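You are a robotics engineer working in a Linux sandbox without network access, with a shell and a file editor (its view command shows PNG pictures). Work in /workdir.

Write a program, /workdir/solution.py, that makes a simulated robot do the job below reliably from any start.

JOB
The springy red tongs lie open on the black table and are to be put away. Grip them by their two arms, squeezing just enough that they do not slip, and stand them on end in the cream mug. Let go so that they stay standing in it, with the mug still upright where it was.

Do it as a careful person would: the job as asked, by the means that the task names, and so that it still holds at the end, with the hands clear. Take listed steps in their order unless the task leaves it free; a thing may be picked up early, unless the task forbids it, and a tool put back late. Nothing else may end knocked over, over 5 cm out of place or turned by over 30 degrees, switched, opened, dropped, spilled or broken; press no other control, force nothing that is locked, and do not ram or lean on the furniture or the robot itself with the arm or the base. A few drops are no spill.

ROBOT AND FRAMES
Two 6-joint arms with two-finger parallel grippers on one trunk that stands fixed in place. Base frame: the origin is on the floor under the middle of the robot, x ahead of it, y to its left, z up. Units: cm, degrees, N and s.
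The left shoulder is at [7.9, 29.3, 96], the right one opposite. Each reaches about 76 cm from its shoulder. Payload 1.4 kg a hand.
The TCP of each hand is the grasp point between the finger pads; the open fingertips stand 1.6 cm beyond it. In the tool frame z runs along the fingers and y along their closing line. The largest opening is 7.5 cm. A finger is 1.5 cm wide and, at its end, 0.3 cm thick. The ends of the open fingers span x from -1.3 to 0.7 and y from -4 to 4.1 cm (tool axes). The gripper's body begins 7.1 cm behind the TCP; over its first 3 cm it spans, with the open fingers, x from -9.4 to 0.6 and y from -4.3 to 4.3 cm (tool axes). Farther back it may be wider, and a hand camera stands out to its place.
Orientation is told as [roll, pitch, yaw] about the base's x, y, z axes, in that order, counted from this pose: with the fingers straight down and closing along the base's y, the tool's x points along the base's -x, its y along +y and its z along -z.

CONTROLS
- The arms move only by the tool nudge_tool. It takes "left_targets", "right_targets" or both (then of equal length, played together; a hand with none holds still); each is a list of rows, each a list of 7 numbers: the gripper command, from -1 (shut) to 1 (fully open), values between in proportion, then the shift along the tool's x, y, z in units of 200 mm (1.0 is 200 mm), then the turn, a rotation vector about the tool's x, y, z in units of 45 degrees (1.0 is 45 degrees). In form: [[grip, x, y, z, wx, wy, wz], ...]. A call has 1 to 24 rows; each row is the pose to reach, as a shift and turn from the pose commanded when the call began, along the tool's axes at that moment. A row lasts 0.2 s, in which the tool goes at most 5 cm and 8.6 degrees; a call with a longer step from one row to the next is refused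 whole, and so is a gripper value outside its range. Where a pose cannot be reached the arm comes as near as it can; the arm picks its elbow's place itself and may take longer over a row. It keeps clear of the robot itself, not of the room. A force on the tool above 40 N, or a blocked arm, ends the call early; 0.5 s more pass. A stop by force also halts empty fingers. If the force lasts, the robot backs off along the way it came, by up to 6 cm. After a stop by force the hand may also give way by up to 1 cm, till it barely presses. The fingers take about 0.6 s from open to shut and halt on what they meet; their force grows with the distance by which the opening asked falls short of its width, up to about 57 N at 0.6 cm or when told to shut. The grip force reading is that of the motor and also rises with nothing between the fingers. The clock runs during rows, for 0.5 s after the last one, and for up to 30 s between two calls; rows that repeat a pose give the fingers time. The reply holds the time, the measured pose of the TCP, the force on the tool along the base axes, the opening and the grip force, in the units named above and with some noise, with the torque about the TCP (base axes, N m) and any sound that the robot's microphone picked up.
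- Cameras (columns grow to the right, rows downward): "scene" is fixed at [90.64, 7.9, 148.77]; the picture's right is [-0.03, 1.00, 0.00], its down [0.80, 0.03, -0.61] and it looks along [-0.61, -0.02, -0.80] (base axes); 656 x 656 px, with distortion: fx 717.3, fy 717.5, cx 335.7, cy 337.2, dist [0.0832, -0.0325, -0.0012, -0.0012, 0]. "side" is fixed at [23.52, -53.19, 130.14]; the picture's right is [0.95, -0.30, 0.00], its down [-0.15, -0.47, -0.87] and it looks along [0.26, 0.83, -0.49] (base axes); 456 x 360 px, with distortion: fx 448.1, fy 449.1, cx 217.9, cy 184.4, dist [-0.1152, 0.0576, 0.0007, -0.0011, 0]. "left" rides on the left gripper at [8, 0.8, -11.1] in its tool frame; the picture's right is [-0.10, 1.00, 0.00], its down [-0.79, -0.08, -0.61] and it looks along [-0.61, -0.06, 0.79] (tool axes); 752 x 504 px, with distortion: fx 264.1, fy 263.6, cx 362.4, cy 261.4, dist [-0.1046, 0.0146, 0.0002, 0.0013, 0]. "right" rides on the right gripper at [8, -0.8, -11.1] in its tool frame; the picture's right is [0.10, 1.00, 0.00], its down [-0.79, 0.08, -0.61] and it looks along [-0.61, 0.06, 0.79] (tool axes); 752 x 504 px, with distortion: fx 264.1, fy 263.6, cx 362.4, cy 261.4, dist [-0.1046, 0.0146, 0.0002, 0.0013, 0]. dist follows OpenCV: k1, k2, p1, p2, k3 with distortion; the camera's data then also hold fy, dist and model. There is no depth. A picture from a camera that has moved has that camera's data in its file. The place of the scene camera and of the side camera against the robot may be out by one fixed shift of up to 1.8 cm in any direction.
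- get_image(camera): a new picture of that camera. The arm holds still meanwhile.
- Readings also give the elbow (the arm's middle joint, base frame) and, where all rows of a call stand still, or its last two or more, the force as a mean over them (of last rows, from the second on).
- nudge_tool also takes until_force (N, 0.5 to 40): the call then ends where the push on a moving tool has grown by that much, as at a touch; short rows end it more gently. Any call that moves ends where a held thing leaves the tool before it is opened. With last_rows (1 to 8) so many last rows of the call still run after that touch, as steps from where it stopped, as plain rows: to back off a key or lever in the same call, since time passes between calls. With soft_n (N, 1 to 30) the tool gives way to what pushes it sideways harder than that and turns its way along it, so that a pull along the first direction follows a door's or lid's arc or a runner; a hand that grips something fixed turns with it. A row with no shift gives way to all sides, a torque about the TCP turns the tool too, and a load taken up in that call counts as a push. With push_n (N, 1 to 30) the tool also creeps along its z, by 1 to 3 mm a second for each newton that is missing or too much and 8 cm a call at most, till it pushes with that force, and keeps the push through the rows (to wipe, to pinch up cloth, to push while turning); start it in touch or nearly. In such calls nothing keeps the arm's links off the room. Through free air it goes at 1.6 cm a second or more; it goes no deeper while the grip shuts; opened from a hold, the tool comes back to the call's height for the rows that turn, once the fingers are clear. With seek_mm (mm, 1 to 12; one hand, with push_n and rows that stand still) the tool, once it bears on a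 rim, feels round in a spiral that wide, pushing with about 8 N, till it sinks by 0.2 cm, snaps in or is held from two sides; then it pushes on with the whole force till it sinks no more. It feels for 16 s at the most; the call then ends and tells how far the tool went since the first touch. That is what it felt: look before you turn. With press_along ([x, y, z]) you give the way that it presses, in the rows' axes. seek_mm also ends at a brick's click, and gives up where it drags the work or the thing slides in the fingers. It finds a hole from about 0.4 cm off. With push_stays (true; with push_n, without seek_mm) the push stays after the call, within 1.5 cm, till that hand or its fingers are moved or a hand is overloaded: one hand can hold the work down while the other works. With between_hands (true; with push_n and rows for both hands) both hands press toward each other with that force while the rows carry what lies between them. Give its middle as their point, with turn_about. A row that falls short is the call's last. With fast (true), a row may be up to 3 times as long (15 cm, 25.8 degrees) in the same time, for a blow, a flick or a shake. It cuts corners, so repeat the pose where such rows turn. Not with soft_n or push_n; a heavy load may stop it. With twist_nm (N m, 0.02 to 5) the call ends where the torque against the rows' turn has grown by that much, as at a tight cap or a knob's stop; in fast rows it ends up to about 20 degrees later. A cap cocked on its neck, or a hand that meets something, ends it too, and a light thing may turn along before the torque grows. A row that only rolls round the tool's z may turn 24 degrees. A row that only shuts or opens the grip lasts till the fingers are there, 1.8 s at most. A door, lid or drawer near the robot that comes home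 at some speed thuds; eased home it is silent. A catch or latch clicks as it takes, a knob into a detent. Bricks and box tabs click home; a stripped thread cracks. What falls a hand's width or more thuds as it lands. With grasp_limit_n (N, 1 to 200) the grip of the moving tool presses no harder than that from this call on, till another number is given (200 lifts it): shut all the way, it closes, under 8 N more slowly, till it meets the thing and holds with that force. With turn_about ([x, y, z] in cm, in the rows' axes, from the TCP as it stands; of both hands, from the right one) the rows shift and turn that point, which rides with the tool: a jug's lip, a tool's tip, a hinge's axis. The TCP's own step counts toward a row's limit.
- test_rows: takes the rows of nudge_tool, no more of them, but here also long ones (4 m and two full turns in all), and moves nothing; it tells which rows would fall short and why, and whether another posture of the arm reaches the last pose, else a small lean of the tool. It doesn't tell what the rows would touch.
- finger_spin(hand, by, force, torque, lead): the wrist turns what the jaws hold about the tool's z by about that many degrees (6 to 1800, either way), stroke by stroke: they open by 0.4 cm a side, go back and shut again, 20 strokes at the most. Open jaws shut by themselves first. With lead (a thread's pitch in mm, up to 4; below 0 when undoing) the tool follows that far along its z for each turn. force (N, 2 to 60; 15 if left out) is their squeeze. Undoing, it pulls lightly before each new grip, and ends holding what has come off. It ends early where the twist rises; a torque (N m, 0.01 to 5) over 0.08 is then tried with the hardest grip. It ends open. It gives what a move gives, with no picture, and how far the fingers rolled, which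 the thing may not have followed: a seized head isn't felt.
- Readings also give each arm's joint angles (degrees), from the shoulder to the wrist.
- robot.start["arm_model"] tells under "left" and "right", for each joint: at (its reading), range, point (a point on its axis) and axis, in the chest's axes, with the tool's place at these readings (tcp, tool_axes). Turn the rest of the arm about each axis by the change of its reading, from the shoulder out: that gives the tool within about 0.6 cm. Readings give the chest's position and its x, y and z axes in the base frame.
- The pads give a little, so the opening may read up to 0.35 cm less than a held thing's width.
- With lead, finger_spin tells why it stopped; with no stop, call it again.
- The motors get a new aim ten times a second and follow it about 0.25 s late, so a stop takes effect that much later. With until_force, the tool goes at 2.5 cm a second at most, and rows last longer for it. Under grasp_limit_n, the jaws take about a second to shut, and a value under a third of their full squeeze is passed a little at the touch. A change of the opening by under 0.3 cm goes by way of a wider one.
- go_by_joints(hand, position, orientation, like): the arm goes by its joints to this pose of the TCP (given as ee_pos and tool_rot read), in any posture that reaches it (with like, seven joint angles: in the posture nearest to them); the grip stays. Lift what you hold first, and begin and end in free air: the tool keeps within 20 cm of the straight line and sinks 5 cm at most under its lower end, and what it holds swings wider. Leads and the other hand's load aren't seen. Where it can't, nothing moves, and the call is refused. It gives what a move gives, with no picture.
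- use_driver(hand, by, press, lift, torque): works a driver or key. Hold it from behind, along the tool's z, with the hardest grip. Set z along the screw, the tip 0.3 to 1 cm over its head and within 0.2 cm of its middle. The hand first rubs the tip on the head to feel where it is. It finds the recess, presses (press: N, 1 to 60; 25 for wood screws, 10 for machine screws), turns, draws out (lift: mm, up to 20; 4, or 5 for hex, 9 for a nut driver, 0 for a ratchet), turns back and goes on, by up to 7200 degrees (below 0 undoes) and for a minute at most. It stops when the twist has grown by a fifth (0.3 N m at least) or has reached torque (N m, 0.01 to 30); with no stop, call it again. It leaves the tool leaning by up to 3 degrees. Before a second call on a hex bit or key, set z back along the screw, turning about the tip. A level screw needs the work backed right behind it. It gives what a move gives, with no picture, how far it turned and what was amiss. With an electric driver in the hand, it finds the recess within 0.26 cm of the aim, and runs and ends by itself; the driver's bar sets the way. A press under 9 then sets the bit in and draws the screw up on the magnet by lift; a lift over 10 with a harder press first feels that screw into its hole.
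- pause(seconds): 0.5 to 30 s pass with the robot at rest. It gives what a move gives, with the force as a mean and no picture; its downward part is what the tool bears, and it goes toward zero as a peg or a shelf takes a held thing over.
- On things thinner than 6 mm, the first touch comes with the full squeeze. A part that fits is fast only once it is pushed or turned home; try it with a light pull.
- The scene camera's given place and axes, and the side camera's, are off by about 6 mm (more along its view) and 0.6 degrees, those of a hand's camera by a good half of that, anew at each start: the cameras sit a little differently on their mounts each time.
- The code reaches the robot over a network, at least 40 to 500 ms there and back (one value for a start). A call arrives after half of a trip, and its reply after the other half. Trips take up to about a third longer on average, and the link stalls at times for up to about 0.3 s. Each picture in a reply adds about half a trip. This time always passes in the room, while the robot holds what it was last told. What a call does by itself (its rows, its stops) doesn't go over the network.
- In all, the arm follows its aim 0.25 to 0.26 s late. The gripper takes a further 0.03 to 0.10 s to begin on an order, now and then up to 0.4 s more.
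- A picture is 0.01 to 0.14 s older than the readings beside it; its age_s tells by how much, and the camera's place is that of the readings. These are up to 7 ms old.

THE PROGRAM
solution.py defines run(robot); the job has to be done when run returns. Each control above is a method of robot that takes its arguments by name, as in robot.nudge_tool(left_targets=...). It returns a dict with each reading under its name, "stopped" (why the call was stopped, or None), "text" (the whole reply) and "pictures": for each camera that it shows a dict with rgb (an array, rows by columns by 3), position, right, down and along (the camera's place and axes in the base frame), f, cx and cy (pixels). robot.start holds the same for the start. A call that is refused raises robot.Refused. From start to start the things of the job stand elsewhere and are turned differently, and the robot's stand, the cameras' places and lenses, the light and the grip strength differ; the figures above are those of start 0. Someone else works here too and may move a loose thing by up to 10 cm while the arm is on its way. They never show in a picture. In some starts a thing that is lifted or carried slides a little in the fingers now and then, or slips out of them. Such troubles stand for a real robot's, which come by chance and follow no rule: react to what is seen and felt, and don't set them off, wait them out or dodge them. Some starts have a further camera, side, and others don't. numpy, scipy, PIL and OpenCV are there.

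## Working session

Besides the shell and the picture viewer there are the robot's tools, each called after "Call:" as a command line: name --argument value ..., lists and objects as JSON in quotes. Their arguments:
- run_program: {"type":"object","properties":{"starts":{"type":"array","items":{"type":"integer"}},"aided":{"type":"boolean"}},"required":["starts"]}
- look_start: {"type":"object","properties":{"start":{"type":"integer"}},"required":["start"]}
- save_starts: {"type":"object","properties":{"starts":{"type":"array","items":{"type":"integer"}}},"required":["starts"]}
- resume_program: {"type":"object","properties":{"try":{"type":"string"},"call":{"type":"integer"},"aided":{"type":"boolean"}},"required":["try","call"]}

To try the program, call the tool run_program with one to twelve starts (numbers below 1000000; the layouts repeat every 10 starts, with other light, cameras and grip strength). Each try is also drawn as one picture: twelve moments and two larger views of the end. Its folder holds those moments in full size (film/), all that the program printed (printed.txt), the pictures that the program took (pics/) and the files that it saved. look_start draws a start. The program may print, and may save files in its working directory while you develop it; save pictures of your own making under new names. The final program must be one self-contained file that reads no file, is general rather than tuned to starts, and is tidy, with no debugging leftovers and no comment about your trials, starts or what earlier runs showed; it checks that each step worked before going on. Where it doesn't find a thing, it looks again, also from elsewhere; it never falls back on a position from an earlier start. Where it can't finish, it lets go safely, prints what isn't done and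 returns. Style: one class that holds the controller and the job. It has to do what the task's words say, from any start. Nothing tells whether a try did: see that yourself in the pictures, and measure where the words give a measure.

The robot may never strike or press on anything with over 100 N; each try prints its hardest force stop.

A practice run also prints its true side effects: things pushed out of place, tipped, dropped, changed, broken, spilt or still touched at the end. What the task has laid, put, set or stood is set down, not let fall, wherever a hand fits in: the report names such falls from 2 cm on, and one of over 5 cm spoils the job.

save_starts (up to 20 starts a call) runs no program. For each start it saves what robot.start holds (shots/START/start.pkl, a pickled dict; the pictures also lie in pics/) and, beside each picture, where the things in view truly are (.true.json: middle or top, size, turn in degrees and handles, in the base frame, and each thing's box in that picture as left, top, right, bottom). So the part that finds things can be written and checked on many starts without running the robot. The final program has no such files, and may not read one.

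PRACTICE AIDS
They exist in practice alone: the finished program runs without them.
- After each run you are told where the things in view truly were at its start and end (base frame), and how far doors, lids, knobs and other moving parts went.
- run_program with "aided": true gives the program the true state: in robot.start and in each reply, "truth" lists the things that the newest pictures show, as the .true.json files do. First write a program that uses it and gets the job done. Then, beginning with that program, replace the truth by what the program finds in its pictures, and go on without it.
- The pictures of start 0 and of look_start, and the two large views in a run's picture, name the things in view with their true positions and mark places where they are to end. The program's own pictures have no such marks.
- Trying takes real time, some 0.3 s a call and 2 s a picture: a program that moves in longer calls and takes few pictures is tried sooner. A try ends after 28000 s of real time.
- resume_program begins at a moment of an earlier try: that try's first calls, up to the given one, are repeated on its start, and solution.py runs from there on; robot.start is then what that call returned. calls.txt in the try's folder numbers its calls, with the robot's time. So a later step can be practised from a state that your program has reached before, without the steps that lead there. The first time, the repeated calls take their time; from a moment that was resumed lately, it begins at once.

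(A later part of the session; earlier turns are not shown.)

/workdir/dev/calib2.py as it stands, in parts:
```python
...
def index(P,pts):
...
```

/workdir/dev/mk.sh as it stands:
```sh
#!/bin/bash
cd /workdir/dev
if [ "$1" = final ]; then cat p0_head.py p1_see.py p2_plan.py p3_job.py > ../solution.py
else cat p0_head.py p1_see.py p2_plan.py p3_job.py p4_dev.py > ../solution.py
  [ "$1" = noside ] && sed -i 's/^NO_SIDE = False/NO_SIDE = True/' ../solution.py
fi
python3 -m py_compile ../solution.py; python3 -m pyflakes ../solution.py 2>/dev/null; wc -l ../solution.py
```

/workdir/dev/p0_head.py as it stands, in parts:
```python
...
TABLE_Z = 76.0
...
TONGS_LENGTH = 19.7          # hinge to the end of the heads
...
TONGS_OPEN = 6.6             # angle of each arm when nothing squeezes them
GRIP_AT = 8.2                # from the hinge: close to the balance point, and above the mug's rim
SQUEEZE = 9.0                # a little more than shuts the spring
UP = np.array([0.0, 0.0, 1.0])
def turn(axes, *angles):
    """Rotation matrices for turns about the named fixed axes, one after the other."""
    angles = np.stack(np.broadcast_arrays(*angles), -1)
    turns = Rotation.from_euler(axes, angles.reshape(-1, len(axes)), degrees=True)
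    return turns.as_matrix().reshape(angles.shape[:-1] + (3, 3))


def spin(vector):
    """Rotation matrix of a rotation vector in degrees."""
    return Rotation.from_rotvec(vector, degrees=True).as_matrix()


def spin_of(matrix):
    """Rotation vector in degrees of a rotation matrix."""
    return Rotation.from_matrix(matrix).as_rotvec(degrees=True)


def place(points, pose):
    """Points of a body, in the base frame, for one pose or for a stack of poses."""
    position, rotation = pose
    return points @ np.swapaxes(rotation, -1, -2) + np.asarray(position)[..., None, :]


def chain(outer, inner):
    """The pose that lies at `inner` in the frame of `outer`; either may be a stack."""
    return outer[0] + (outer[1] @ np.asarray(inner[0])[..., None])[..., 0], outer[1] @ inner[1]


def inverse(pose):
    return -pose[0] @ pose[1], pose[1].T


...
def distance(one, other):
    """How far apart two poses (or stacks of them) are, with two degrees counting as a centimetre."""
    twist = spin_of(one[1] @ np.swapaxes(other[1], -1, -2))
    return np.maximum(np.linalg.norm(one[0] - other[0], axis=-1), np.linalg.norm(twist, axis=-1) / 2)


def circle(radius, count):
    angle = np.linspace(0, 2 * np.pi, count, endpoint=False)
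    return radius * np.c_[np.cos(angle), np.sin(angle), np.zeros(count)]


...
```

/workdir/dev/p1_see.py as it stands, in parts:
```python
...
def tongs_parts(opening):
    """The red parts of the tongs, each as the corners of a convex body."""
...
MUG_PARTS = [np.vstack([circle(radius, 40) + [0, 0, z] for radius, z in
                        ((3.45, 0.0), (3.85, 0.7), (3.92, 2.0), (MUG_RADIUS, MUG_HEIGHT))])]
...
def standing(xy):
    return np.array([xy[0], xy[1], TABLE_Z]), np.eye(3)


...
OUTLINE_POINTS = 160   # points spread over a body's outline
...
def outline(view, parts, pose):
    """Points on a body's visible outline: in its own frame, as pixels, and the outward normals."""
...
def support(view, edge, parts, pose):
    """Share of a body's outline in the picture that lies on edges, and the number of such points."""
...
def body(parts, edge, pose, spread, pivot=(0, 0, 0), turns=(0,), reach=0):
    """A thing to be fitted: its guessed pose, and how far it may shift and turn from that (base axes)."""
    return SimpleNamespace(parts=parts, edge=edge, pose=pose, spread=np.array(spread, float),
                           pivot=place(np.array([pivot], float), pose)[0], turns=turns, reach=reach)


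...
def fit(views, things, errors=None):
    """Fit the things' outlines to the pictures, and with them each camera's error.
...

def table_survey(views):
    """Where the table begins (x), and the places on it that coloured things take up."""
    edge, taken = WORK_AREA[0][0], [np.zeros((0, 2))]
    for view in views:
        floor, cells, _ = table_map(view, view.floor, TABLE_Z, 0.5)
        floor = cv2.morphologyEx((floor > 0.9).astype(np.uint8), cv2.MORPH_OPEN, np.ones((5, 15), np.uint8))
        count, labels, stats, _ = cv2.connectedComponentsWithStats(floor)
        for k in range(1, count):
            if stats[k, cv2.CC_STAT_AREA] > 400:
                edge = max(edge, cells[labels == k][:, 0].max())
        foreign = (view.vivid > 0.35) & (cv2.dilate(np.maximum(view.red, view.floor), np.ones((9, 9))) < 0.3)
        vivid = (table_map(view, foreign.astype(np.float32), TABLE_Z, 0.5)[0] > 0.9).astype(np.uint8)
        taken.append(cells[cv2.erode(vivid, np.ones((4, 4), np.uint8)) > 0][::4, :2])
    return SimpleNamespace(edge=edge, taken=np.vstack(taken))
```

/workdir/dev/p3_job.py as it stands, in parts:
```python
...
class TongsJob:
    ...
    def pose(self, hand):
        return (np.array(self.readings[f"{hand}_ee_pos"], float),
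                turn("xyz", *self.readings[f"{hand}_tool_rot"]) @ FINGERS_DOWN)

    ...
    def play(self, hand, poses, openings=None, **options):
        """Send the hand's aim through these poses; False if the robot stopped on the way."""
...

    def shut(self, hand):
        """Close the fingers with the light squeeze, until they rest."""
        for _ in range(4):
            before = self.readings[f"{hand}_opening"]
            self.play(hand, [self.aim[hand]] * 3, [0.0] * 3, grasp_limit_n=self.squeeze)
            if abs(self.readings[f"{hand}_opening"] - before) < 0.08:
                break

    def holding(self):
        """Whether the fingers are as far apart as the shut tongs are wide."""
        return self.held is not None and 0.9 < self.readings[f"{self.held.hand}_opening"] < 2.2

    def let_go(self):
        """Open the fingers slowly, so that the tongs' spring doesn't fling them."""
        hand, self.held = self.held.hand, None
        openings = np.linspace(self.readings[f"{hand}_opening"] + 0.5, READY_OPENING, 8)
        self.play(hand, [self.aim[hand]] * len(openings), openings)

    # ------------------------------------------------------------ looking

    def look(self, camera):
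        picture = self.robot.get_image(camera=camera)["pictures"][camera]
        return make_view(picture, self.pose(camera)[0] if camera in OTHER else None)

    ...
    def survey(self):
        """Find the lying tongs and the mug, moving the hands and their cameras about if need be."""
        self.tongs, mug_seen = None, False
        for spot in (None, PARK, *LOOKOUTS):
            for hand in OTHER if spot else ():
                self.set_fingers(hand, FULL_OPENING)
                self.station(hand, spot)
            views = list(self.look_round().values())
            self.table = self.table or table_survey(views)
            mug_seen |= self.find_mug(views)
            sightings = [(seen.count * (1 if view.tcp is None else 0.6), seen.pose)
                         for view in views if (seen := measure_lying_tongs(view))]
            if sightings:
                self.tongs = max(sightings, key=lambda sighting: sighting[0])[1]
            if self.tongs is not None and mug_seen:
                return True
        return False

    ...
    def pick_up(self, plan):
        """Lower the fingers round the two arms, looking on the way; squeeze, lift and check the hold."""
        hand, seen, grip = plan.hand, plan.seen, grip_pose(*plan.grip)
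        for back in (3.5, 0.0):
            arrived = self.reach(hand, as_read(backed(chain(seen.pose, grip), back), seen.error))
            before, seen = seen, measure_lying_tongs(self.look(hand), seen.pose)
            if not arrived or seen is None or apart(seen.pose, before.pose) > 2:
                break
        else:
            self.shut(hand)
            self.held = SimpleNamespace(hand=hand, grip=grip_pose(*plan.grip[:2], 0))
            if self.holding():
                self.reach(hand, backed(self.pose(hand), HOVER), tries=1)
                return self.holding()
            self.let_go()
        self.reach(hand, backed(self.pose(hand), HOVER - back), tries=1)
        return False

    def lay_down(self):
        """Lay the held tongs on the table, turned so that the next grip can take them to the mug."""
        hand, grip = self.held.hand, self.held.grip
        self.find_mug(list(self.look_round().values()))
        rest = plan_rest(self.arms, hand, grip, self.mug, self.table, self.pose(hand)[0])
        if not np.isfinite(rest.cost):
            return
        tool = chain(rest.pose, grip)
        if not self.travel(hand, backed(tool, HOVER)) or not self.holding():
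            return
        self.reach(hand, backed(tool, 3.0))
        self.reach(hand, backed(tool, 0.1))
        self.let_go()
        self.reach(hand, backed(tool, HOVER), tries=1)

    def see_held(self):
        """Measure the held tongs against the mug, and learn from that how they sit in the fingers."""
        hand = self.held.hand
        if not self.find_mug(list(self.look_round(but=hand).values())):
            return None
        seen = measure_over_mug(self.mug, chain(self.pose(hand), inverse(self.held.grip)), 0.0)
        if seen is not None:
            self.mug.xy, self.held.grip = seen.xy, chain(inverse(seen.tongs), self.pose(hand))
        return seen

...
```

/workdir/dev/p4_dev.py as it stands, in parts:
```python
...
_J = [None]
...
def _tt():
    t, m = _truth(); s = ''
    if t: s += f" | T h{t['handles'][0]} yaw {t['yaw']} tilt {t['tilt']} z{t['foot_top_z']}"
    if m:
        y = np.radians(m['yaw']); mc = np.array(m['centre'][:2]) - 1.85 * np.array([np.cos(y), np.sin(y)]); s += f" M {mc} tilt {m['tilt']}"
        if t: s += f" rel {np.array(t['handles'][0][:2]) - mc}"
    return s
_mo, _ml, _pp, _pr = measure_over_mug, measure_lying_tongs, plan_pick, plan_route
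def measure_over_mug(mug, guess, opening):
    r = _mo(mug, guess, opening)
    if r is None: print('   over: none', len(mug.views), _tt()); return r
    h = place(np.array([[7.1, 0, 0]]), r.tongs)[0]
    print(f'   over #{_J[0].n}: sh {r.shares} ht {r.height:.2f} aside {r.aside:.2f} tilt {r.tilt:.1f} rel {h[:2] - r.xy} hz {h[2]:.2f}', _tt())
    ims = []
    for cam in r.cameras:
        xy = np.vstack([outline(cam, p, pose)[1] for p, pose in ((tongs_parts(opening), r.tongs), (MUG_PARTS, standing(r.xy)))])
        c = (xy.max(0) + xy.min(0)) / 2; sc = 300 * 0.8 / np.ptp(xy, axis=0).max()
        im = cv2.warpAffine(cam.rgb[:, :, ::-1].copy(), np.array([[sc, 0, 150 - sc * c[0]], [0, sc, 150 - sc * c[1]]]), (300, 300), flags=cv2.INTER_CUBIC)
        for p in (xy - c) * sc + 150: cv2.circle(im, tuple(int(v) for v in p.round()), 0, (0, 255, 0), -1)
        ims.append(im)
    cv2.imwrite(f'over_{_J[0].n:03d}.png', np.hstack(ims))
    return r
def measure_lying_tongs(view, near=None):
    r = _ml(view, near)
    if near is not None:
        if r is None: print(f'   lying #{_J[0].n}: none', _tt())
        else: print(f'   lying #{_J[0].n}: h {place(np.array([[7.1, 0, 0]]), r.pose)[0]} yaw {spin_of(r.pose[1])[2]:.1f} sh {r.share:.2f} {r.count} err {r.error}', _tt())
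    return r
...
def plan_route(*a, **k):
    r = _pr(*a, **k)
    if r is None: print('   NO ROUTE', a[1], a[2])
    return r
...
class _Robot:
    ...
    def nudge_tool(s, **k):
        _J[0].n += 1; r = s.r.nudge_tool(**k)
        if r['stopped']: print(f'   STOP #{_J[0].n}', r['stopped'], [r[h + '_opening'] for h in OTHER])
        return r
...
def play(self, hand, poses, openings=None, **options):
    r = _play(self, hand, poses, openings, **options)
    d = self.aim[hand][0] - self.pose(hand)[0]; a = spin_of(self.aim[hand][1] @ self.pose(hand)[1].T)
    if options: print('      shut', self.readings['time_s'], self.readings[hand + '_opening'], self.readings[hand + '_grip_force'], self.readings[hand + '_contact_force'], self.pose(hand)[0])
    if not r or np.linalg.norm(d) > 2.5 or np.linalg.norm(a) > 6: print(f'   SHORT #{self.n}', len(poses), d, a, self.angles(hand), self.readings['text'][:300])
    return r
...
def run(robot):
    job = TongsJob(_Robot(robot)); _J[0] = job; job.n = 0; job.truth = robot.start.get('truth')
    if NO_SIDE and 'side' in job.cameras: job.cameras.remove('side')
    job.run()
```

View /workdir/dev/a.png

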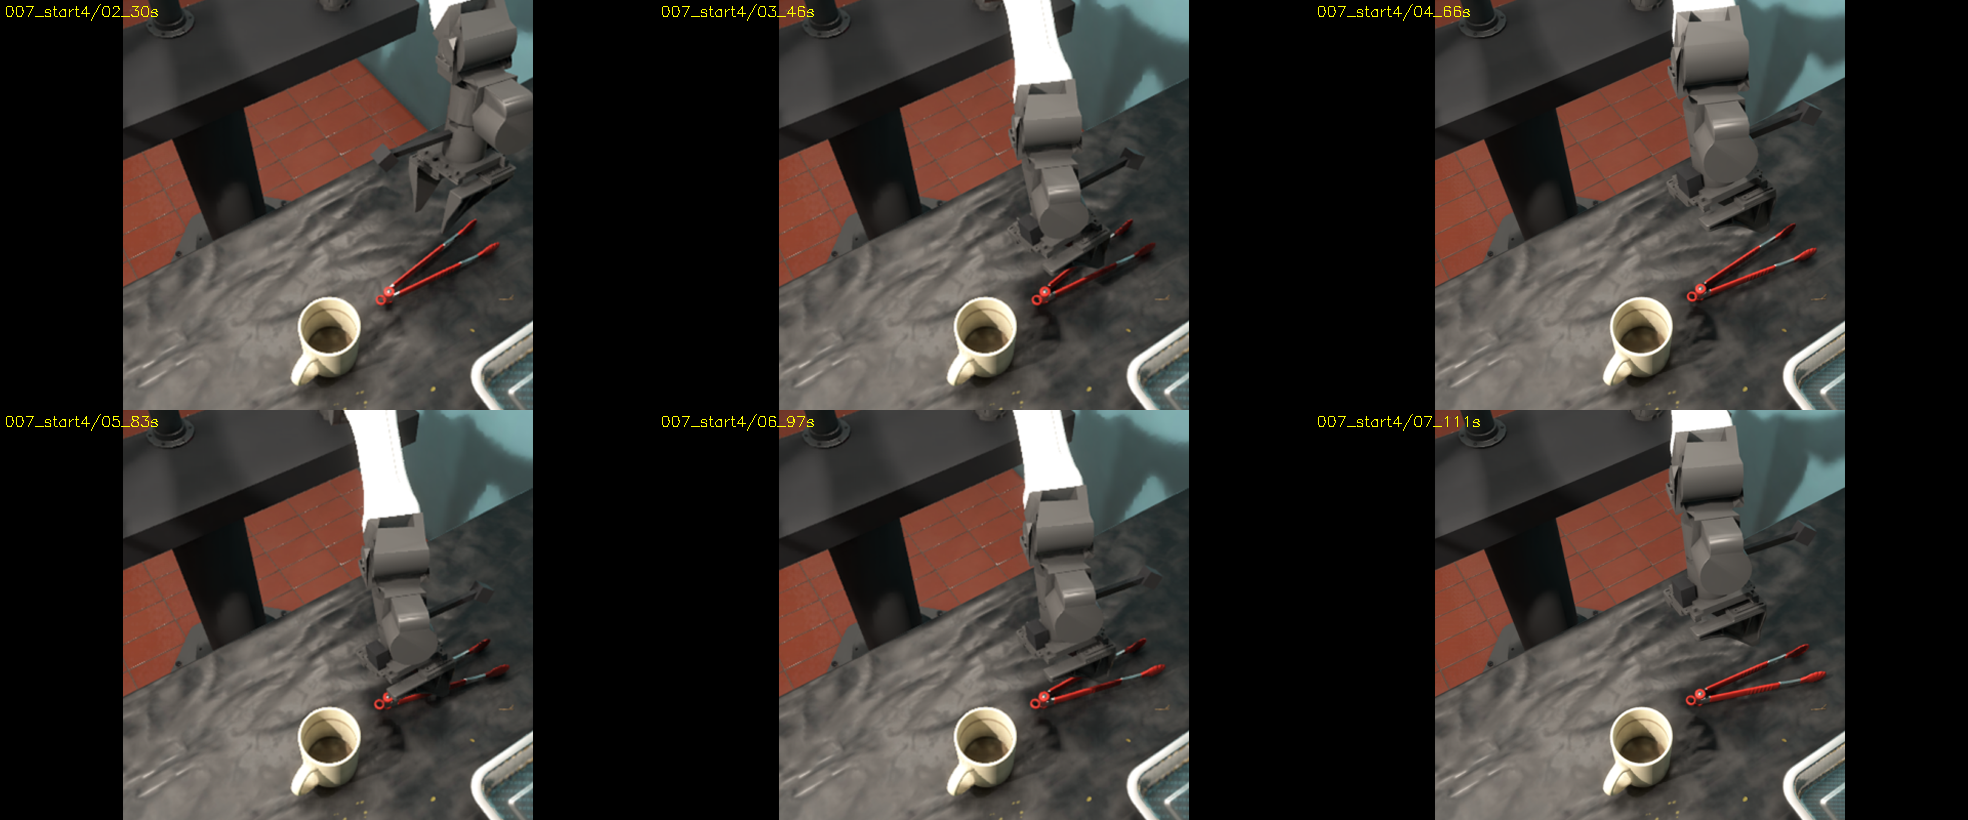

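```bash
cd /workdir/dev; cat > ed.py <<'E'
def sub(f,a,b):
    s=open(f).read(); assert s.count(a)==1,(f,a,s.count(a)); open(f,'w').write(s.replace(a,b))
def between(f,a,b,new):
    s=open(f).read(); i=s.index(a); j=s.index(b,i) if b else len(s); open(f,'w').write(s[:i]+new+s[j:])
E
python3 - <<'E'
from ed import *
between('p1_see.py','def measure_over_mug','def table_survey','''def measure_raised_tongs(views, guess, opening, beside=(), errors=None):
    """Pose of tongs that are off the table and may have swung from the guess; None if they aren't seen.

    Things beside them are fitted in the same pictures, so that the cameras' errors cancel between them.
    """
    parts, best = tongs_parts(opening), None
    for swing in (0, 14, -14, 28, -28, 42):
        twist = turn("y", swing)
        start = chain(guess, ([GRIP_AT, 0, 0] - GRIP_AT * twist[:, 0], twist))
        tongs = body(parts, red_edge, start, [1, 1, 1, 8, 8, 4], (GRIP_AT, 0, 0), (-8, -4, 0, 4, 8), 26)
        (pose, *others), fitted = fit(views, [tongs, *beside], errors)
        cameras = list(map(corrected, views, fitted))
        shares = np.array([support(camera, red_edge, parts, pose)[1] / OUTLINE_POINTS for camera in cameras])
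        if best is None or shares.sum() > best.shares.sum():
            best = SimpleNamespace(pose=pose, others=others, errors=fitted, shares=shares)
        if (shares > 0.45).sum() >= min(2, len(views)):
            break
    return best if best.shares.max() > 0.3 else None


def measure_over_mug(mug, guess, opening):
    """Tongs over or in the mug: how high and how far from its axis their heads are, and their tilt; or None."""
    seen = measure_raised_tongs(mug.views, guess, opening, errors=mug.errors,
                                beside=[body(MUG_PARTS, mug_edge, standing(mug.xy), [5, 5, 0, 0, 0, 0])])
    if seen is not None:
        heads, seen.xy = seen.pose[0] + TONGS_LENGTH * seen.pose[1][:, 0], seen.others[0][0][:2]
        seen.height, seen.aside = heads[2] - TABLE_Z, np.linalg.norm(heads[:2] - seen.xy)
        seen.tilt = np.degrees(np.arccos(-seen.pose[1][2, 0]))
    return seen


''')
sub('p0_head.py','GRIP_AT = 8.2 ','GRIP_AT = 8.5 ')
sub('p0_head.py','SQUEEZE = 9.0                # a little more than shuts the spring','TONGS_SHUT = 1.3             # fingers\' opening round the shut tongs\nSQUEEZE = 9.0                # lightest grip limit that bends the spring in\nMOST_SQUEEZE = 15.0')
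s=open('p3_job.py').read().replace('seen.tongs','seen.pose'); open('p3_job.py','w').write(s)
between('p3_job.py','    def shut(self','    def let_go','''    def shut(self, hand):
        """Close the fingers lightly until they rest, and harder only while the spring doesn't yield."""
        for _ in range(8):
            before = self.readings[f"{hand}_opening"]
            self.play(hand, [self.aim[hand]] * 3, [0.0] * 3, grasp_limit_n=self.squeeze)
            opening = self.readings[f"{hand}_opening"]
            if abs(opening - before) < 0.08:
                if opening < 2.0 or self.squeeze >= MOST_SQUEEZE:
                    break
                self.squeeze += 1.0

    def holding(self):
        """Whether the fingers are as far apart as the squeezed tongs are wide."""
        return self.held is not None and 0.9 < self.readings[f"{self.held.hand}_opening"] < 2.8

    def held_tongs(self):
        """Where the held tongs should be by the readings, and the angle of their arms."""
        spread = max(0.0, self.readings[f"{self.held.hand}_opening"] - TONGS_SHUT) / 2
        return chain(self.pose(self.held.hand), inverse(self.held.grip)), np.degrees(spread / GRIP_AT)

''')
sub('p3_job.py','chain(self.pose(hand), inverse(self.held.grip)), 0.0)','*self.held_tongs())')
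sub('p3_job.py','''                return self.holding()
            self.let_go()''','''                return self.holding() and self.check_hold()
            self.let_go()''')
sub('p3_job.py','''    def lay_down(self''','''    def check_hold(self):
        """See with the hand's own camera how the lifted tongs sit; squeeze a little more if they slipped."""
        hand = self.held.hand
        seen = measure_raised_tongs([self.look(hand)], *self.held_tongs())
        if seen is None:
            return False
        grip = chain(inverse(seen.pose), as_true(self.pose(hand), seen.errors[0]))
        if distance(grip, self.held.grip) > 6:
            self.squeeze = min(self.squeeze + 3, MOST_SQUEEZE)
            self.shut(hand)
        self.held.grip = grip
        return True

    def lay_down(self''')
open('p2_plan.py','a').write('''

def as_true(pose, error):
    """The pose that a hand with this error truly has when the readings say this."""
    return pose[0] + error[:3], spin(error[3:]) @ pose[1]
''')
between('p4_dev.py','_mo, _ml','def measure_lying_tongs','''_mo, _ml, _pp, _pr, _mr = measure_over_mug, measure_lying_tongs, plan_pick, plan_route, measure_raised_tongs
_print = print
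def print(*a):
    with open('log.txt', 'a') as f: _print(*a, file=f)
    if str(a[0]).startswith(('Done', 'Not')): _print(*a, _J[0].notes)
def measure_over_mug(mug, guess, opening):
    r = _mo(mug, guess, opening)
    if r is None: print('   over: none', len(mug.views), _tt()); return r
    h = place(np.array([[7.1, 0, 0]]), r.pose)[0]
    print(f'   over #{_J[0].n}: sh {r.shares} ht {r.height:.2f} aside {r.aside:.2f} tilt {r.tilt:.1f} rel {h[:2] - r.xy} hz {h[2]:.2f}', _tt())
    return r
def measure_raised_tongs(views, guess, opening, beside=(), errors=None):
    r = _mr(views, guess, opening, beside, errors)
    if r is None: print(f'   raised #{_J[0].n}: none', _tt()); _J[0].notes.append('unseen'); return r
    if not beside:
        g = chain(inverse(r.pose), as_true(_J[0].pose(_J[0].held.hand), r.errors[0])); g0 = _J[0].held.grip
        print(f'   inhand #{_J[0].n}: sh {r.shares} shift {g[0] - g0[0]} turn {spin_of(g[1] @ g0[1].T)}', _tt())
    ims = []
    for cam in map(corrected, views, r.errors):
        xy = np.vstack([outline(cam, p, pose)[1] for p, pose in [(tongs_parts(opening), r.pose)] + [(MUG_PARTS, o) for o in r.others]])
        c = (xy.max(0) + xy.min(0)) / 2; sc = 300 * 0.8 / np.ptp(xy, axis=0).max()
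        im = cv2.warpAffine(cam.rgb[:, :, ::-1].copy(), np.array([[sc, 0, 150 - sc * c[0]], [0, sc, 150 - sc * c[1]]]), (300, 300), flags=cv2.INTER_CUBIC)
        for p in (xy - c) * sc + 150: cv2.circle(im, tuple(int(v) for v in p.round()), 0, (0, 255, 0), -1)
        ims.append(im)
    cv2.imwrite(f'over_{_J[0].n:03d}.png', np.hstack(ims))
    return r
''')
sub('p4_dev.py',"job.n = 0;","job.n = 0; job.notes = [];")
sub('p4_dev.py',"        return r\n    setattr","        if name != 'shut' and (name == 'lay_down' or not r): self.notes.append(name)\n        return r\n    setattr")
sub('p4_dev.py',"if r['stopped']: print(","if r['stopped']: _J[0].notes.append('stop'); print(")
sub('p4_dev.py',"if r is None: print('   NO ROUTE'","if r is None: _J[0].notes.append('noroute'); print('   NO ROUTE'")
sub('p4_dev.py',"> 6: print(f'   SHORT","> 6: self.notes.append('short'); print(f'   SHORT")
sub('p4_dev.py',"print('      shut', ","print('      shut', self.squeeze, ")
E
./mk.sh
```

```text
1179 ../solution.py
```

Call:
run_program --starts '[4,6,7,8,9,10,11,12]' --aided true

```text
start 4: the program ran to its end; ended at 124 s after 91 calls; force stops 0; side effects: none; picture: runs/008_start4/film.png
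truly, at the start (base frame, cm): tongs middle [59.7, 13.9, 77.5], turned 93.0 degrees; used mug top [63.1, -6.9, 76.7], turned -69.0 degrees; mug middle [63.7, -8.6, 80.7], turned -69.0 degrees
truly, at the end (base frame, cm): tongs middle [62.6, -7.8, 86.9], turned 150.0 degrees; used mug top [63.1, -6.9, 76.7], turned -69.0 degrees
truly, parts that move: scale tare button slides from 0 (shut) to 2 (open) mm: -0 at the start, -0 to -0 on the way, -0 at the end; scale power button slides from 0 (shut) to 2 (open) mm: -0 at the start, -0 to -0 on the way, -0 at the end; syrup pump slides from 0 (shut) to 13 (open) mm: -0 at the start, -0 to -0 on the way, -0 at the end
Done: the tongs stand in the mug. ['lay_down']

start 6: the program ran to its end; ended at 103 s after 82 calls; force stops 0; side effects: none; picture: runs/008_start6/film.png
truly, at the start (base frame, cm): tongs middle [54.1, 16.0, 77.5], turned 144.0 degrees; used mug top [57.5, 0.3, 76.7], turned -51.0 degrees; mug middle [58.6, -1.1, 80.7], turned -51.0 degrees; small screw lid middle [71.0, -14.0, 76.7], turned -90.0 degrees
truly, at the end (base frame, cm): tongs middle [57.1, -0.5, 87.0], turned -126.0 degrees; used mug top [57.5, 0.3, 76.7], turned -51.0 degrees
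truly, parts that move: syrup pump slides from 0 (shut) to 13 (open) mm: -0 at the start, -0 to -0 on the way, -0 at the end; scale tare button slides from 0 (shut) to 2 (open) mm: -0 at the start, -0 to -0 on the way, -0 at the end; scale power button slides from 0 (shut) to 2 (open) mm: -0 at the start, -0 to -0 on the way, -0 at the end
Done: the tongs stand in the mug. ['lay_down']

start 7: the program ran to its end; ended at 142 s after 128 calls; force stops 0; side effects: none; picture: runs/008_start7/film.png
truly, at the start (base frame, cm): tongs middle [44.9, 11.7, 77.5], turned -158.0 degrees; mug middle [39.8, -3.7, 80.7], turned -129.0 degrees
truly, at the end (base frame, cm): tongs middle [43.8, 5.9, 76.8], turned -174.0 degrees; used mug top [40.9, -2.3, 76.7], turned -129.0 degrees; mug middle [39.8, -3.7, 80.7], turned -129.0 degrees; small screw lid middle [66.0, -19.0, 76.7], turned -90.0 degrees; scale tare button middle [82.1, -1.5, 77.7], slid to -0.0 (shut 0.0, open 0.2); scale power button middle [84.2, -1.5, 77.7], slid to -0.0 (shut 0.0, open 0.2); open packing jar middle [72.5, -26.5, 81.2], turned -75.0 degrees; stalk end middle [63.9, 44.1, 76.1], turned -55.0 degrees
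truly, parts that move: scale tare button slides from 0 (shut) to 2 (open) mm: -0 at the start, -0 to -0 on the way, -0 at the end; scale power button slides from 0 (shut) to 2 (open) mm: -0 at the start, -0 to -0 on the way, -0 at the end
Not done. ['pick_up', 'short', 'pick_up', 'approach', 'approach', 'approach', 'approach', 'approach', 'approach']

start 8: the program ran to its end; ended at 86 s after 57 calls; force stops 0; side effects: none; picture: runs/008_start8/film.png
truly, at the start (base frame, cm): tongs middle [45.4, 11.1, 77.5], turned -147.0 degrees; used mug top [47.4, -10.9, 76.7], turned -136.0 degrees; mug middle [46.1, -12.2, 80.7], turned -136.0 degrees; small screw lid middle [71.0, -14.0, 76.7], turned -90.0 degrees
truly, at the end (base frame, cm): tongs middle [46.6, -11.7, 86.9], turned 69.0 degrees; used mug top [47.4, -10.9, 76.7], turned -136.0 degrees; mug middle [46.1, -12.2, 80.7], turned -136.0 degrees
truly, parts that move: scale tare button slides from 0 (shut) to 2 (open) mm: -0 at the start, -0 to -0 on the way, -0 at the end; scale power button slides from 0 (shut) to 2 (open) mm: -0 at the start, -0 to -0 on the way, -0 at the end
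Done: the tongs stand in the mug. []

start 9: the program ran to its end; ended at 109 s after 85 calls; force stops 0; side effects: none; picture: runs/008_start9/film.png
truly, at the start (base frame, cm): tongs middle [53.1, 19.8, 77.5], turned 158.0 degrees; used mug top [51.6, 3.3, 76.7], turned 70.0 degrees; mug middle [52.2, 5.0, 80.7], turned 70.0 degrees; stalk end middle [65.2, 29.8, 76.1], turned 60.0 degrees; leaf crumb middle [66.5, 22.0, 76.1], turned 30.0 degrees
truly, at the end (base frame, cm): tongs middle [50.7, 2.6, 87.0], turned -40.0 degrees; used mug top [51.6, 3.3, 76.7], turned 70.0 degrees; mug middle [52.2, 5.0, 80.7], turned 70.0 degrees; stalk end middle [65.2, 29.8, 76.1], turned 60.0 degrees; leaf crumb middle [66.5, 22.0, 76.1], turned 30.0 degrees
truly, parts that move: scale tare button slides from 0 (shut) to 2 (open) mm: -0 at the start, -0 to -0 on the way, -0 at the end; scale power button slides from 0 (shut) to 2 (open) mm: -0 at the start, -0 to -0 on the way, -0 at the end; syrup pump slides from 0 (shut) to 13 (open) mm: -0 at the start, -0 to -0 on the way, -0 at the end
Done: the tongs stand in the mug. ['lay_down']

start 10: the program ran to its end; ended at 101 s after 75 calls; force stops 0; side effects: none; picture: runs/008_start10/film.png
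truly, at the start (base frame, cm): tongs middle [45.7, 6.9, 77.5], turned 53.0 degrees; used mug top [65.8, 4.1, 76.7], turned -97.0 degrees; mug middle [65.6, 2.3, 80.7], turned -97.0 degrees; small screw lid middle [71.0, -14.0, 76.7], turned -90.0 degrees
truly, at the end (base frame, cm): tongs middle [65.2, 3.1, 87.0], turned -13.0 degrees; used mug top [65.8, 4.0, 76.7], turned -97.0 degrees
truly, parts that move: scale tare button slides from 0 (shut) to 2 (open) mm: -0 at the start, -0 to -0 on the way, -0 at the end; scale power button slides from 0 (shut) to 2 (open) mm: -0 at the start, -0 to -0 on the way, -0 at the end; syrup pump slides from 0 (shut) to 13 (open) mm: -0 at the start, -0 to -0 on the way, -0 at the end
Done: the tongs stand in the mug. ['short', 'short', 'short', 'pick_up', 'short', 'short', 'short']

start 11: the program ran to its end; ended at 126 s after 100 calls; force stops 0; side effects: none; picture: runs/008_start11/film.png
truly, at the start (base frame, cm): tongs middle [58.2, 11.5, 77.5], turned 173.0 degrees; used mug top [59.5, -6.0, 76.7], turned -149.0 degrees; mug middle [58.0, -6.9, 80.7], turned -149.0 degrees; stalk end middle [65.2, 24.8, 76.1], turned 60.0 degrees; leaf crumb middle [66.5, 17.0, 76.1], turned 30.0 degrees; small screw lid middle [66.0, -19.0, 76.7], turned -90.0 degrees; leaf crumb middle [70.0, 7.0, 76.1], turned -80.0 degrees
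truly, at the end (base frame, cm): tongs middle [59.4, -7.0, 86.9], turned 17.0 degrees; used mug top [59.5, -6.0, 76.7], turned -149.0 degrees; stalk end middle [65.2, 24.8, 76.1], turned 60.0 degrees; mug middle [58.0, -6.9, 80.7], turned -149.0 degrees; small screw lid middle [66.0, -19.0, 76.7], turned -90.0 degrees
truly, parts that move: scale tare button slides from 0 (shut) to 2 (open) mm: -0 at the start, -0 to -0 on the way, -0 at the end; scale power button slides from 0 (shut) to 2 (open) mm: -0 at the start, -0 to -0 on the way, -0 at the end; syrup pump slides from 0 (shut) to 13 (open) mm: -0 at the start, -0 to -0 on the way, -0 at the end
Done: the tongs stand in the mug. ['lay_down', 'unseen', 'unseen']

start 12: the program ran to its end; ended at 153 s after 107 calls; force stops 0; side effects: none; picture: runs/008_start12/film.png
truly, at the start (base frame, cm): tongs middle [57.3, -2.6, 77.5], turned -78.0 degrees; used mug top [60.6, -20.8, 76.7], turned -77.0 degrees; mug middle [61.0, -22.6, 80.7], turned -77.0 degrees
truly, at the end (base frame, cm): tongs middle [59.3, -20.8, 87.0], turned -54.0 degrees; used mug top [60.6, -20.8, 76.7], turned -77.0 degrees; mug middle [61.0, -22.5, 80.7], turned -77.0 degrees
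truly, parts that move: scale tare button slides from 0 (shut) to 2 (open) mm: -0 at the start, -0 to -0 on the way, -0 at the end; scale power button slides from 0 (shut) to 2 (open) mm: -0 at the start, -0 to -0 on the way, -0 at the end; syrup pump slides from 0 (shut) to 13 (open) mm: -0 at the start, -0 to -0 on the way, -0 at the end
Done: the tongs stand in the mug. ['pick_up', 'lay_down']
```

```bash
cd /workdir/dev; cat > lg.sh <<'E'
#!/bin/bash
# lg.sh run [first last]
sed -e 's/ M \[.*tilt [0-9]* rel/ rel/' -e 's/  */ /g' /workdir/runs/$1*/log.txt | cut -c1-${W:-190} | sed -n "${2:-1},${3:-400}p"
E
chmod +x lg.sh; W=260 ./lg.sh 008_start7 1 40; echo; W=260 ./lg.sh 008_start10; echo; ./lg.sh 008_start12 1 22
```

```text
survey #4 t0 -> True op [7.47, 7.51] gf [0.1, 0.1]
 plan ('left', [1, 5, 5], True, 2.0)
 lying #11: h [46.96 13.93 77.5 ] yaw -158.3 sh 0.97 143 err [-0. -0. -0.48 -1.2 -0.93 0.06] | T h[46.6, 13.6, 77.5] yaw -158.0 tilt 0 z[76.0, 79.0] rel [ 5.64 15.86]
approach #11 t9 -> ok op [5.38, 7.51] gf [0.1, 0.1]
 lying #13: h [45.97 7.63 77.5 ] yaw 173.8 sh 0.97 130 err [ 0.02 -0. 0.24 2.01 1.99 -0.11] | T h[46.4, 7.4, 77.5] yaw 175.0 tilt 0 z[76.0, 79.0] rel [5.44 9.66]
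pick_up #14 t16 -> False op [5.38, 7.51] gf [0.0, 0.2]
survey #18 t16 -> True op [5.38, 7.51] gf [0.0, 0.2]
 plan ('left', [1, 0, 5], True, 2.9)
 lying #23: h [46.85 8.16 77.5 ] yaw 173.8 sh 0.97 147 err [-0. -0.01 -0.51 3.06 0.02 0.08] | T h[46.4, 7.4, 77.5] yaw 175.0 tilt 0 z[76.0, 79.0] rel [5.44 9.66]
approach #23 t21 -> ok op [5.38, 7.51] gf [0.1, 0.1]
 lying #27: h [46.64 7.64 77.5 ] yaw 174.0 sh 0.98 144 err [ 0. 0.01 -0.22 0.64 1.35 -0.01] | T h[46.4, 7.4, 77.5] yaw 175.0 tilt 0 z[76.0, 79.0] rel [5.44 9.66]
 SHORT #29 2 [-0.5 0.84 -2.32] [2.92 1.06 0.04] [26.3 54.6 67.5 53.2 84.1 20.1] time_s: 30.1
left_ee_pos: [45.2, 7.08, 79.32]
left_tool_rot: [-7.2, -2.4, -6.2]
left_contact_force: [2.6, -1.6, 6.1]
left_ft_torque: [-0.07, 0.09, -0.07]
left_opening: 5.42
left_grip_force: 1.4
left_joint angles: [26.3, 54.6, 0.0, 67.5, 53.2, 84.1, 20.1]
left_elbow: [27.09, 19.46, 111.06]
right_ee_p
 lying #31: none | T h[46.3, 6.0, 77.7] yaw -173.0 tilt 90 z[73.9, 79.8] rel [5.34 8.26]
pick_up #32 t35 -> False op [5.38, 7.51] gf [0.1, 0.1]
survey #42 t42 -> True op [7.49, 7.51] gf [0.1, 0.1]
 plan ('left', [1, 5, 5], True, 2.1)
 lying #48: none | T h[46.2, 6.1, 77.7] yaw -174.0 tilt 90 z[73.9, 79.8] rel [5.24 8.36]
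approach #48 t50 -> None op [5.4, 7.51] gf [0.1, 0.0]
survey #58 t60 -> True op [7.5, 7.51] gf [0.1, 0.0]
 plan ('left', [1, 5, 10], True, 3.4)
 lying #64: none | T h[46.2, 6.1, 77.7] yaw -174.0 tilt 90 z[73.9, 79.8] rel [5.24 8.36]
approach #64 t68 -> None op [5.4, 7.51] gf [0.1, 0.0]
survey #74 t78 -> True op [7.48, 7.51] gf [0.0, 0.0]
 plan ('left', [1, 5, 10], True, 3.4)
 lying #80: none | T h[46.2, 6.1, 77.7] yaw -174.0 tilt 90 z[73.9, 79.8] rel [5.24 8.36]
approach #80 t85 -> None op [5.4, 7.51] gf [0.1, 0.1]
survey #90 t96 -> True op [7.5, 7.51] gf [0.0, 0.1]
 plan ('left', [1, 5, 10], True, 3.4)
 lying #96: none | T h[46.2, 6.1, 77.7] yaw -174.0 tilt 90 z[73.9, 79.8] rel [5.24 8.36]
approach #96 t104 -> None op [5.4, 7.51] gf [0.1, 0.0]
survey #106 t114 -> True op [7.51, 7.51] gf [0.1, 0.0]

survey #4 t0 -> True op [7.49, 7.5] gf [0.1, 0.0]
 plan ('left', [1, 10, 0], True, 1.3)
 lying #11: h [45.15 3.02 77.5 ] yaw 53.4 sh 0.96 142 err [ 0. 0.01 0.45 -1.77 1.33 -0.02] | T h[45.2, 4.4, 77.5] yaw 53.0 tilt 0 z[76.0, 79.0] rel [-20.63 0.26]
approach #11 t12 -> ok op [5.41, 7.5] gf [0.1, 0.1]
 lying #14: h [45.02 3.18 77.5 ] yaw 53.5 sh 0.93 140 err [ 0. -0. 0.76 -2.3 1.29 -0.01] | T h[45.2, 4.4, 77.5] yaw 53.0 tilt 0 z[76.0, 79.0] rel [-20.63 0.26]
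 SHORT #16 1 [ 0.1 1.01 -2.48] [1.13 1.22 0.41] [ 42.6 57.7 67.5 56.1 102.6 -84.1] time_s: 19.2
left_ee_pos: [45.8, 4.12, 78.23]
left_tool_rot: [0.0, 12.7, -126.8]
left_contact_force: [-3.9, -0.9, 8.3]
left_ft_torque: [-0.21, -0.06, -0.06]
left_opening: 5.35
left_grip_force: 0.0
left_joint angles: [42.6, 57.7, 0.0, 67.5, 56.1, 102.6, -84.1]
left_elbow: [23.74, 13.78, 110.13]
right
 SHORT #17 1 [0. 0. 0.] [0. 0. 0.] [ 42.6 57.8 67.5 56.1 102.6 -84.1] time_s: 20.0
left_ee_pos: [45.8, 4.15, 78.18]
left_tool_rot: [-0.1, 12.7, -126.9]
left_contact_force: [-5.4, -0.5, 10.8]
left_ft_torque: [-0.23, 0.0, -0.05]
left_opening: 5.35
left_grip_force: 0.1
left_joint angles: [42.6, 57.8, 0.0, 67.5, 56.1, 102.6, -84.1]
left_elbow: [23.74, 13.78, 110.13]
right
 lying #18: h [45.12 3.6 77.5 ] yaw 53.5 sh 0.79 113 err [ 0. 0. 0.95 -2. 1.87 -0.14] | T h[45.2, 4.4, 77.5] yaw 53.0 tilt 0 z[76.0, 79.0] rel [-20.63 0.26]
 SHORT #19 10 [0. 0. 0.] [0. 0. 0.] [ 43.8 55.8 56.3 72.8 102.6 -82.4] time_s: 23.6
left_ee_pos: [44.86, 3.67, 84.64]
left_tool_rot: [-3.3, 13.1, -127.1]
left_contact_force: [0.2, -0.6, -3.2]
left_ft_torque: [-0.04, -0.02, -0.06]
left_opening: 5.43
left_grip_force: 0.1
left_joint angles: [43.8, 55.8, 0.0, 56.3, 72.8, 102.6, -82.4]
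left_elbow: [23.04, 13.61, 110.8]
righ
pick_up #19 t24 -> False op [5.43, 7.5] gf [0.1, 0.1]
survey #23 t24 -> True op [5.43, 7.5] gf [0.1, 0.1]
 plan ('left', [1, 10, 0], True, 1.3)
 lying #28: h [45.16 3.16 77.5 ] yaw 53.7 sh 0.96 144 err [-0. 0.01 0.55 -1.44 1.73 -0.04] | T h[45.2, 4.4, 77.5] yaw 53.0 tilt 0 z[76.0, 79.0] rel [-20.63 0.26]
approach #28 t28 -> ok op [5.43, 7.5] gf [0.0, 0.1]
 lying #32: h [45.12 3.5 77.5 ] yaw 53.7 sh 0.83 124 err [ 0. -0. 0.59 -1.49 1.63 -0.01] | T h[45.2, 4.4, 77.5] yaw 53.0 tilt 0 z[76.0, 79.0] rel [-20.63 0.26]
 SHORT #35 1 [-0.84 1.1 -2.87] [ 2. 2.83 -0.22] [ 41.7 56.8 69.2 54.2 102.5 -84.6] time_s: 38.8
left_ee_pos: [46.29, 4.66, 78.21]
left_tool_rot: [1.0, 12.5, -126.2]
left_contact_force: [-7.1, 6.3, 6.4]
left_ft_torque: [-0.13, -0.06, -0.06]
left_opening: 5.4
left_grip_force: 0.1
left_joint angles: [41.7, 56.8, 0.0, 69.2, 54.2, 102.5, -84.6]
left_elbow: [24.21, 13.68, 110.5]
right_e
 lying #36: h [45.07 3.52 77.5 ] yaw 53.7 sh 0.76 115 err [ 0. -0. 0.84 -1.34 2.05 0. ] | T h[45.2, 4.4, 77.5] yaw 53.0 tilt 0 z[76.0, 79.0] rel [-20.63 0.26]
 shut 9.0 43.5 1.89 6.5 [1.2, -1.3, 5.1] [46.76 4.32 78.2 ]
 SHORT #37 3 [-1.31 1.44 -2.86] [ 2.65 4.05 -0.01] [ 41.8 56.9 69.1 52.8 102.9 -84.8] time_s: 43.5
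left_ee_pos: [46.76, 4.32, 78.2]
left_tool_rot: [2.4, 12.7, -126.1]
left_contact_force: [1.2, -1.3, 5.1]
left_mean force: [-0.53, -0.4, 4.54]
left_ft_torque: [-0.05, 0.08, -0.02]
left_opening: 1.89
left_grip_force: 6.5
left_joint angles: [41.8, 56.9, 0.0, 69.1, 52.8, 102.9, -84.8]
left_
 shut 9.0 44.8 1.89 5.7 [0.8, -2.2, 5.2] [46.76 4.32 78.2 ]
 SHORT #38 3 [-1.31 1.44 -2.86] [ 2.65 4.05 -0.01] [ 41.8 56.9 69.1 52.8 102.9 -84.8] time_s: 44.8
left_ee_pos: [46.76, 4.32, 78.2]
left_tool_rot: [2.4, 12.7, -126.1]
left_contact_force: [0.8, -2.2, 5.2]
left_mean force: [1.12, -1.81, 4.6]
left_ft_torque: [-0.05, 0.11, 0.0]
left_opening: 1.89
left_grip_force: 5.7
left_joint angles: [41.8, 56.9, 0.0, 69.1, 52.8, 102.9, -84.8]
left_elb
shut #38 t45 -> None op [1.89, 7.5] gf [5.7, 0.1]
 inhand #40: sh [0.46] shift [-1.47 -0.28 2.12] turn [ 1.75 -18.35 -0.44] | T h[43.3, 3.0, 84.9] yaw 46.0 tilt 5 z[83.1, 86.7] rel [-22.53 -1.14]
 shut 12.0 49.6 1.28 11.7 [0.9, 1.2, -3.8] [43.46 4.03 85.83]
 shut 12.0 50.9 1.28 12.5 [0.7, 1.2, -2.9] [43.46 4.02 85.84]
shut #42 t51 -> None op [1.28, 7.5] gf [12.5, 0.1]
pick_up #42 t51 -> True op [1.28, 7.5] gf [12.5, 0.1]
carry_to_mug #48 t63 -> ok op [1.28, 7.5] gf [12.3, 0.1]
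 over #51: sh [0.29 0.53 0.47] ht 15.85 aside 2.10 tilt 2.6 rel [-2.1 1.5] hz 104.43 | T h[64.1, 6.3, 104.6] yaw 47.0 tilt 92 z[91.8, 112.6] rel [-1.73 2.16]
 over #57: sh [0.3 0.41 0.42] ht 11.86 aside 0.50 tilt 3.4 rel [-0.32 0.5 ] hz 100.44 | T h[65.9, 5.3, 100.5] yaw 35.0 tilt 94 z[87.6, 108.5] rel [0.07 1.16]
 over #62: sh [0.24 0.41 0.34] ht 3.06 aside 0.54 tilt 5.1 rel [-0.53 0.44] hz 91.61 | T h[65.6, 5.2, 91.7] yaw 28.0 tilt 95 z[78.8, 99.7] rel [-0.23 1.06]
 over #66: sh [0.24 0.24 0.34] ht 0.88 aside 0.27 tilt 2.7 rel [-0.64 0.43] hz 89.47 | T h[65.4, 5.2, 89.5] yaw 44.0 tilt 93 z[76.7, 97.5] rel [-0.43 1.06]
lower_into_mug #66 t81 -> ok op [1.28, 7.5] gf [12.6, 0.0]
 over #74: sh [0.57 0.46 0.01 0.5 ] ht 0.66 aside 0.12 tilt 1.8 rel [-0.37 0.08] hz 89.26 | T h[65.4, 4.1, 89.3] yaw -13.0 tilt 92 z[76.7, 97.2] rel [-0.43 -0.04]
release_in_mug #75 t101 -> True op [7.45, 7.5] gf [0.1, 0.1]
Done: the tongs stand in the mug.

survey #4 t0 -> True op [7.51, 7.51] gf [0.0, 0.1]
 plan ('right', [1, 0, 20], True, 4.8)
 lying #11: h [55.5 0.13 77.5 ] yaw -79.3 sh 0.98 146 err [-0. -0.01 -0.57 -0.73 -0.4 0.13] | T h[55.7, -0.6, 77.5] yaw -78.0 tilt 0 z[76.0, 79.0] rel [-4.88 20.2 ]
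approach #11 t10 -> ok op [7.51, 5.4] gf [0.1, 0.1]
 lying #15: h [56.03 5.67 77.5 ] yaw -73.1 sh 0.89 133 err [-0. 0.02 -0.5 -1.51 -0.13 0.12] | T h[56.3, 5.2, 77.5] yaw -72.0 tilt 0 z[76.0, 79.0] rel [-4.28 26. ]
pick_up #16 t20 -> False op [7.51, 5.4] gf [0.0, 0.1]
survey #20 t20 -> True op [7.51, 5.4] gf [0.0, 0.1]
 plan ('left', [-1, 25, 5], False, 6.7)
 lying #27: h [55.92 4.62 77.5 ] yaw -73.1 sh 0.91 121 err [-0. 0.01 0.09 0.33 0.14 0.14] | T h[56.3, 5.2, 77.5] yaw -72.0 tilt 0 z[76.0, 79.0] rel [-4.28 26. ]
approach #27 t32 -> ok op [5.39, 5.4] gf [0.1, 0.0]
 lying #29: h [56.04 4.57 77.5 ] yaw -73.2 sh 0.91 116 err [-0. 0. 0.24 1.07 -0.1 0.01] | T h[56.3, 5.2, 77.5] yaw -72.0 tilt 0 z[76.0, 79.0] rel [-4.28 26. ]
 lying #33: h [56.01 4.52 77.5 ] yaw -73.2 sh 0.86 101 err [ 0. 0. 0.17 0.48 -0.49 -0. ] | T h[56.3, 5.2, 77.5] yaw -72.0 tilt 0 z[76.0, 79.0] rel [-4.28 26. ]
 shut 9.0 44.3 1.83 5.4 [4.7, -1.2, 2.5] [56.27 3.48 77.95]
 shut 9.0 45.6 1.83 5.6 [4.4, -2.4, 2.8] [56.27 3.48 77.95]
shut #35 t46 -> None op [1.83, 5.4] gf [5.6, 0.0]
 inhand #37: sh [0.46] shift [-0.1 0.62 1.37] turn [ 3.85 -4.2 1.96] | T h[51.8, 9.0, 85.0] yaw -78.0 tilt 3 z[83.2, 86.8] rel [-8.78 29.8 ]
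pick_up #37 t48 -> True op [1.7, 5.4] gf [4.7, 0.1]
lay_down #47 t65 -> None op [5.36, 5.4] gf [0.1, 0.0]
survey #51 t65 -> True op [5.36, 5.4] gf [0.1, 0.0]
 plan ('left', [1, 10, 0], True, 2.7)
 lying #57: h [50.93 9.62 77.5 ] yaw -103.4 sh 0.97 144 err [-0.01 -0.01 -0.05 3.26 1.68 0.14] | T h[50.8, 9.6, 77.5] yaw -102.0 tilt 0 z[76.0, 79.0] rel [-9.78 30.4 ]
approach #57 t75 -> ok op [5.36, 5.4] gf [0.1, 0.0]
```

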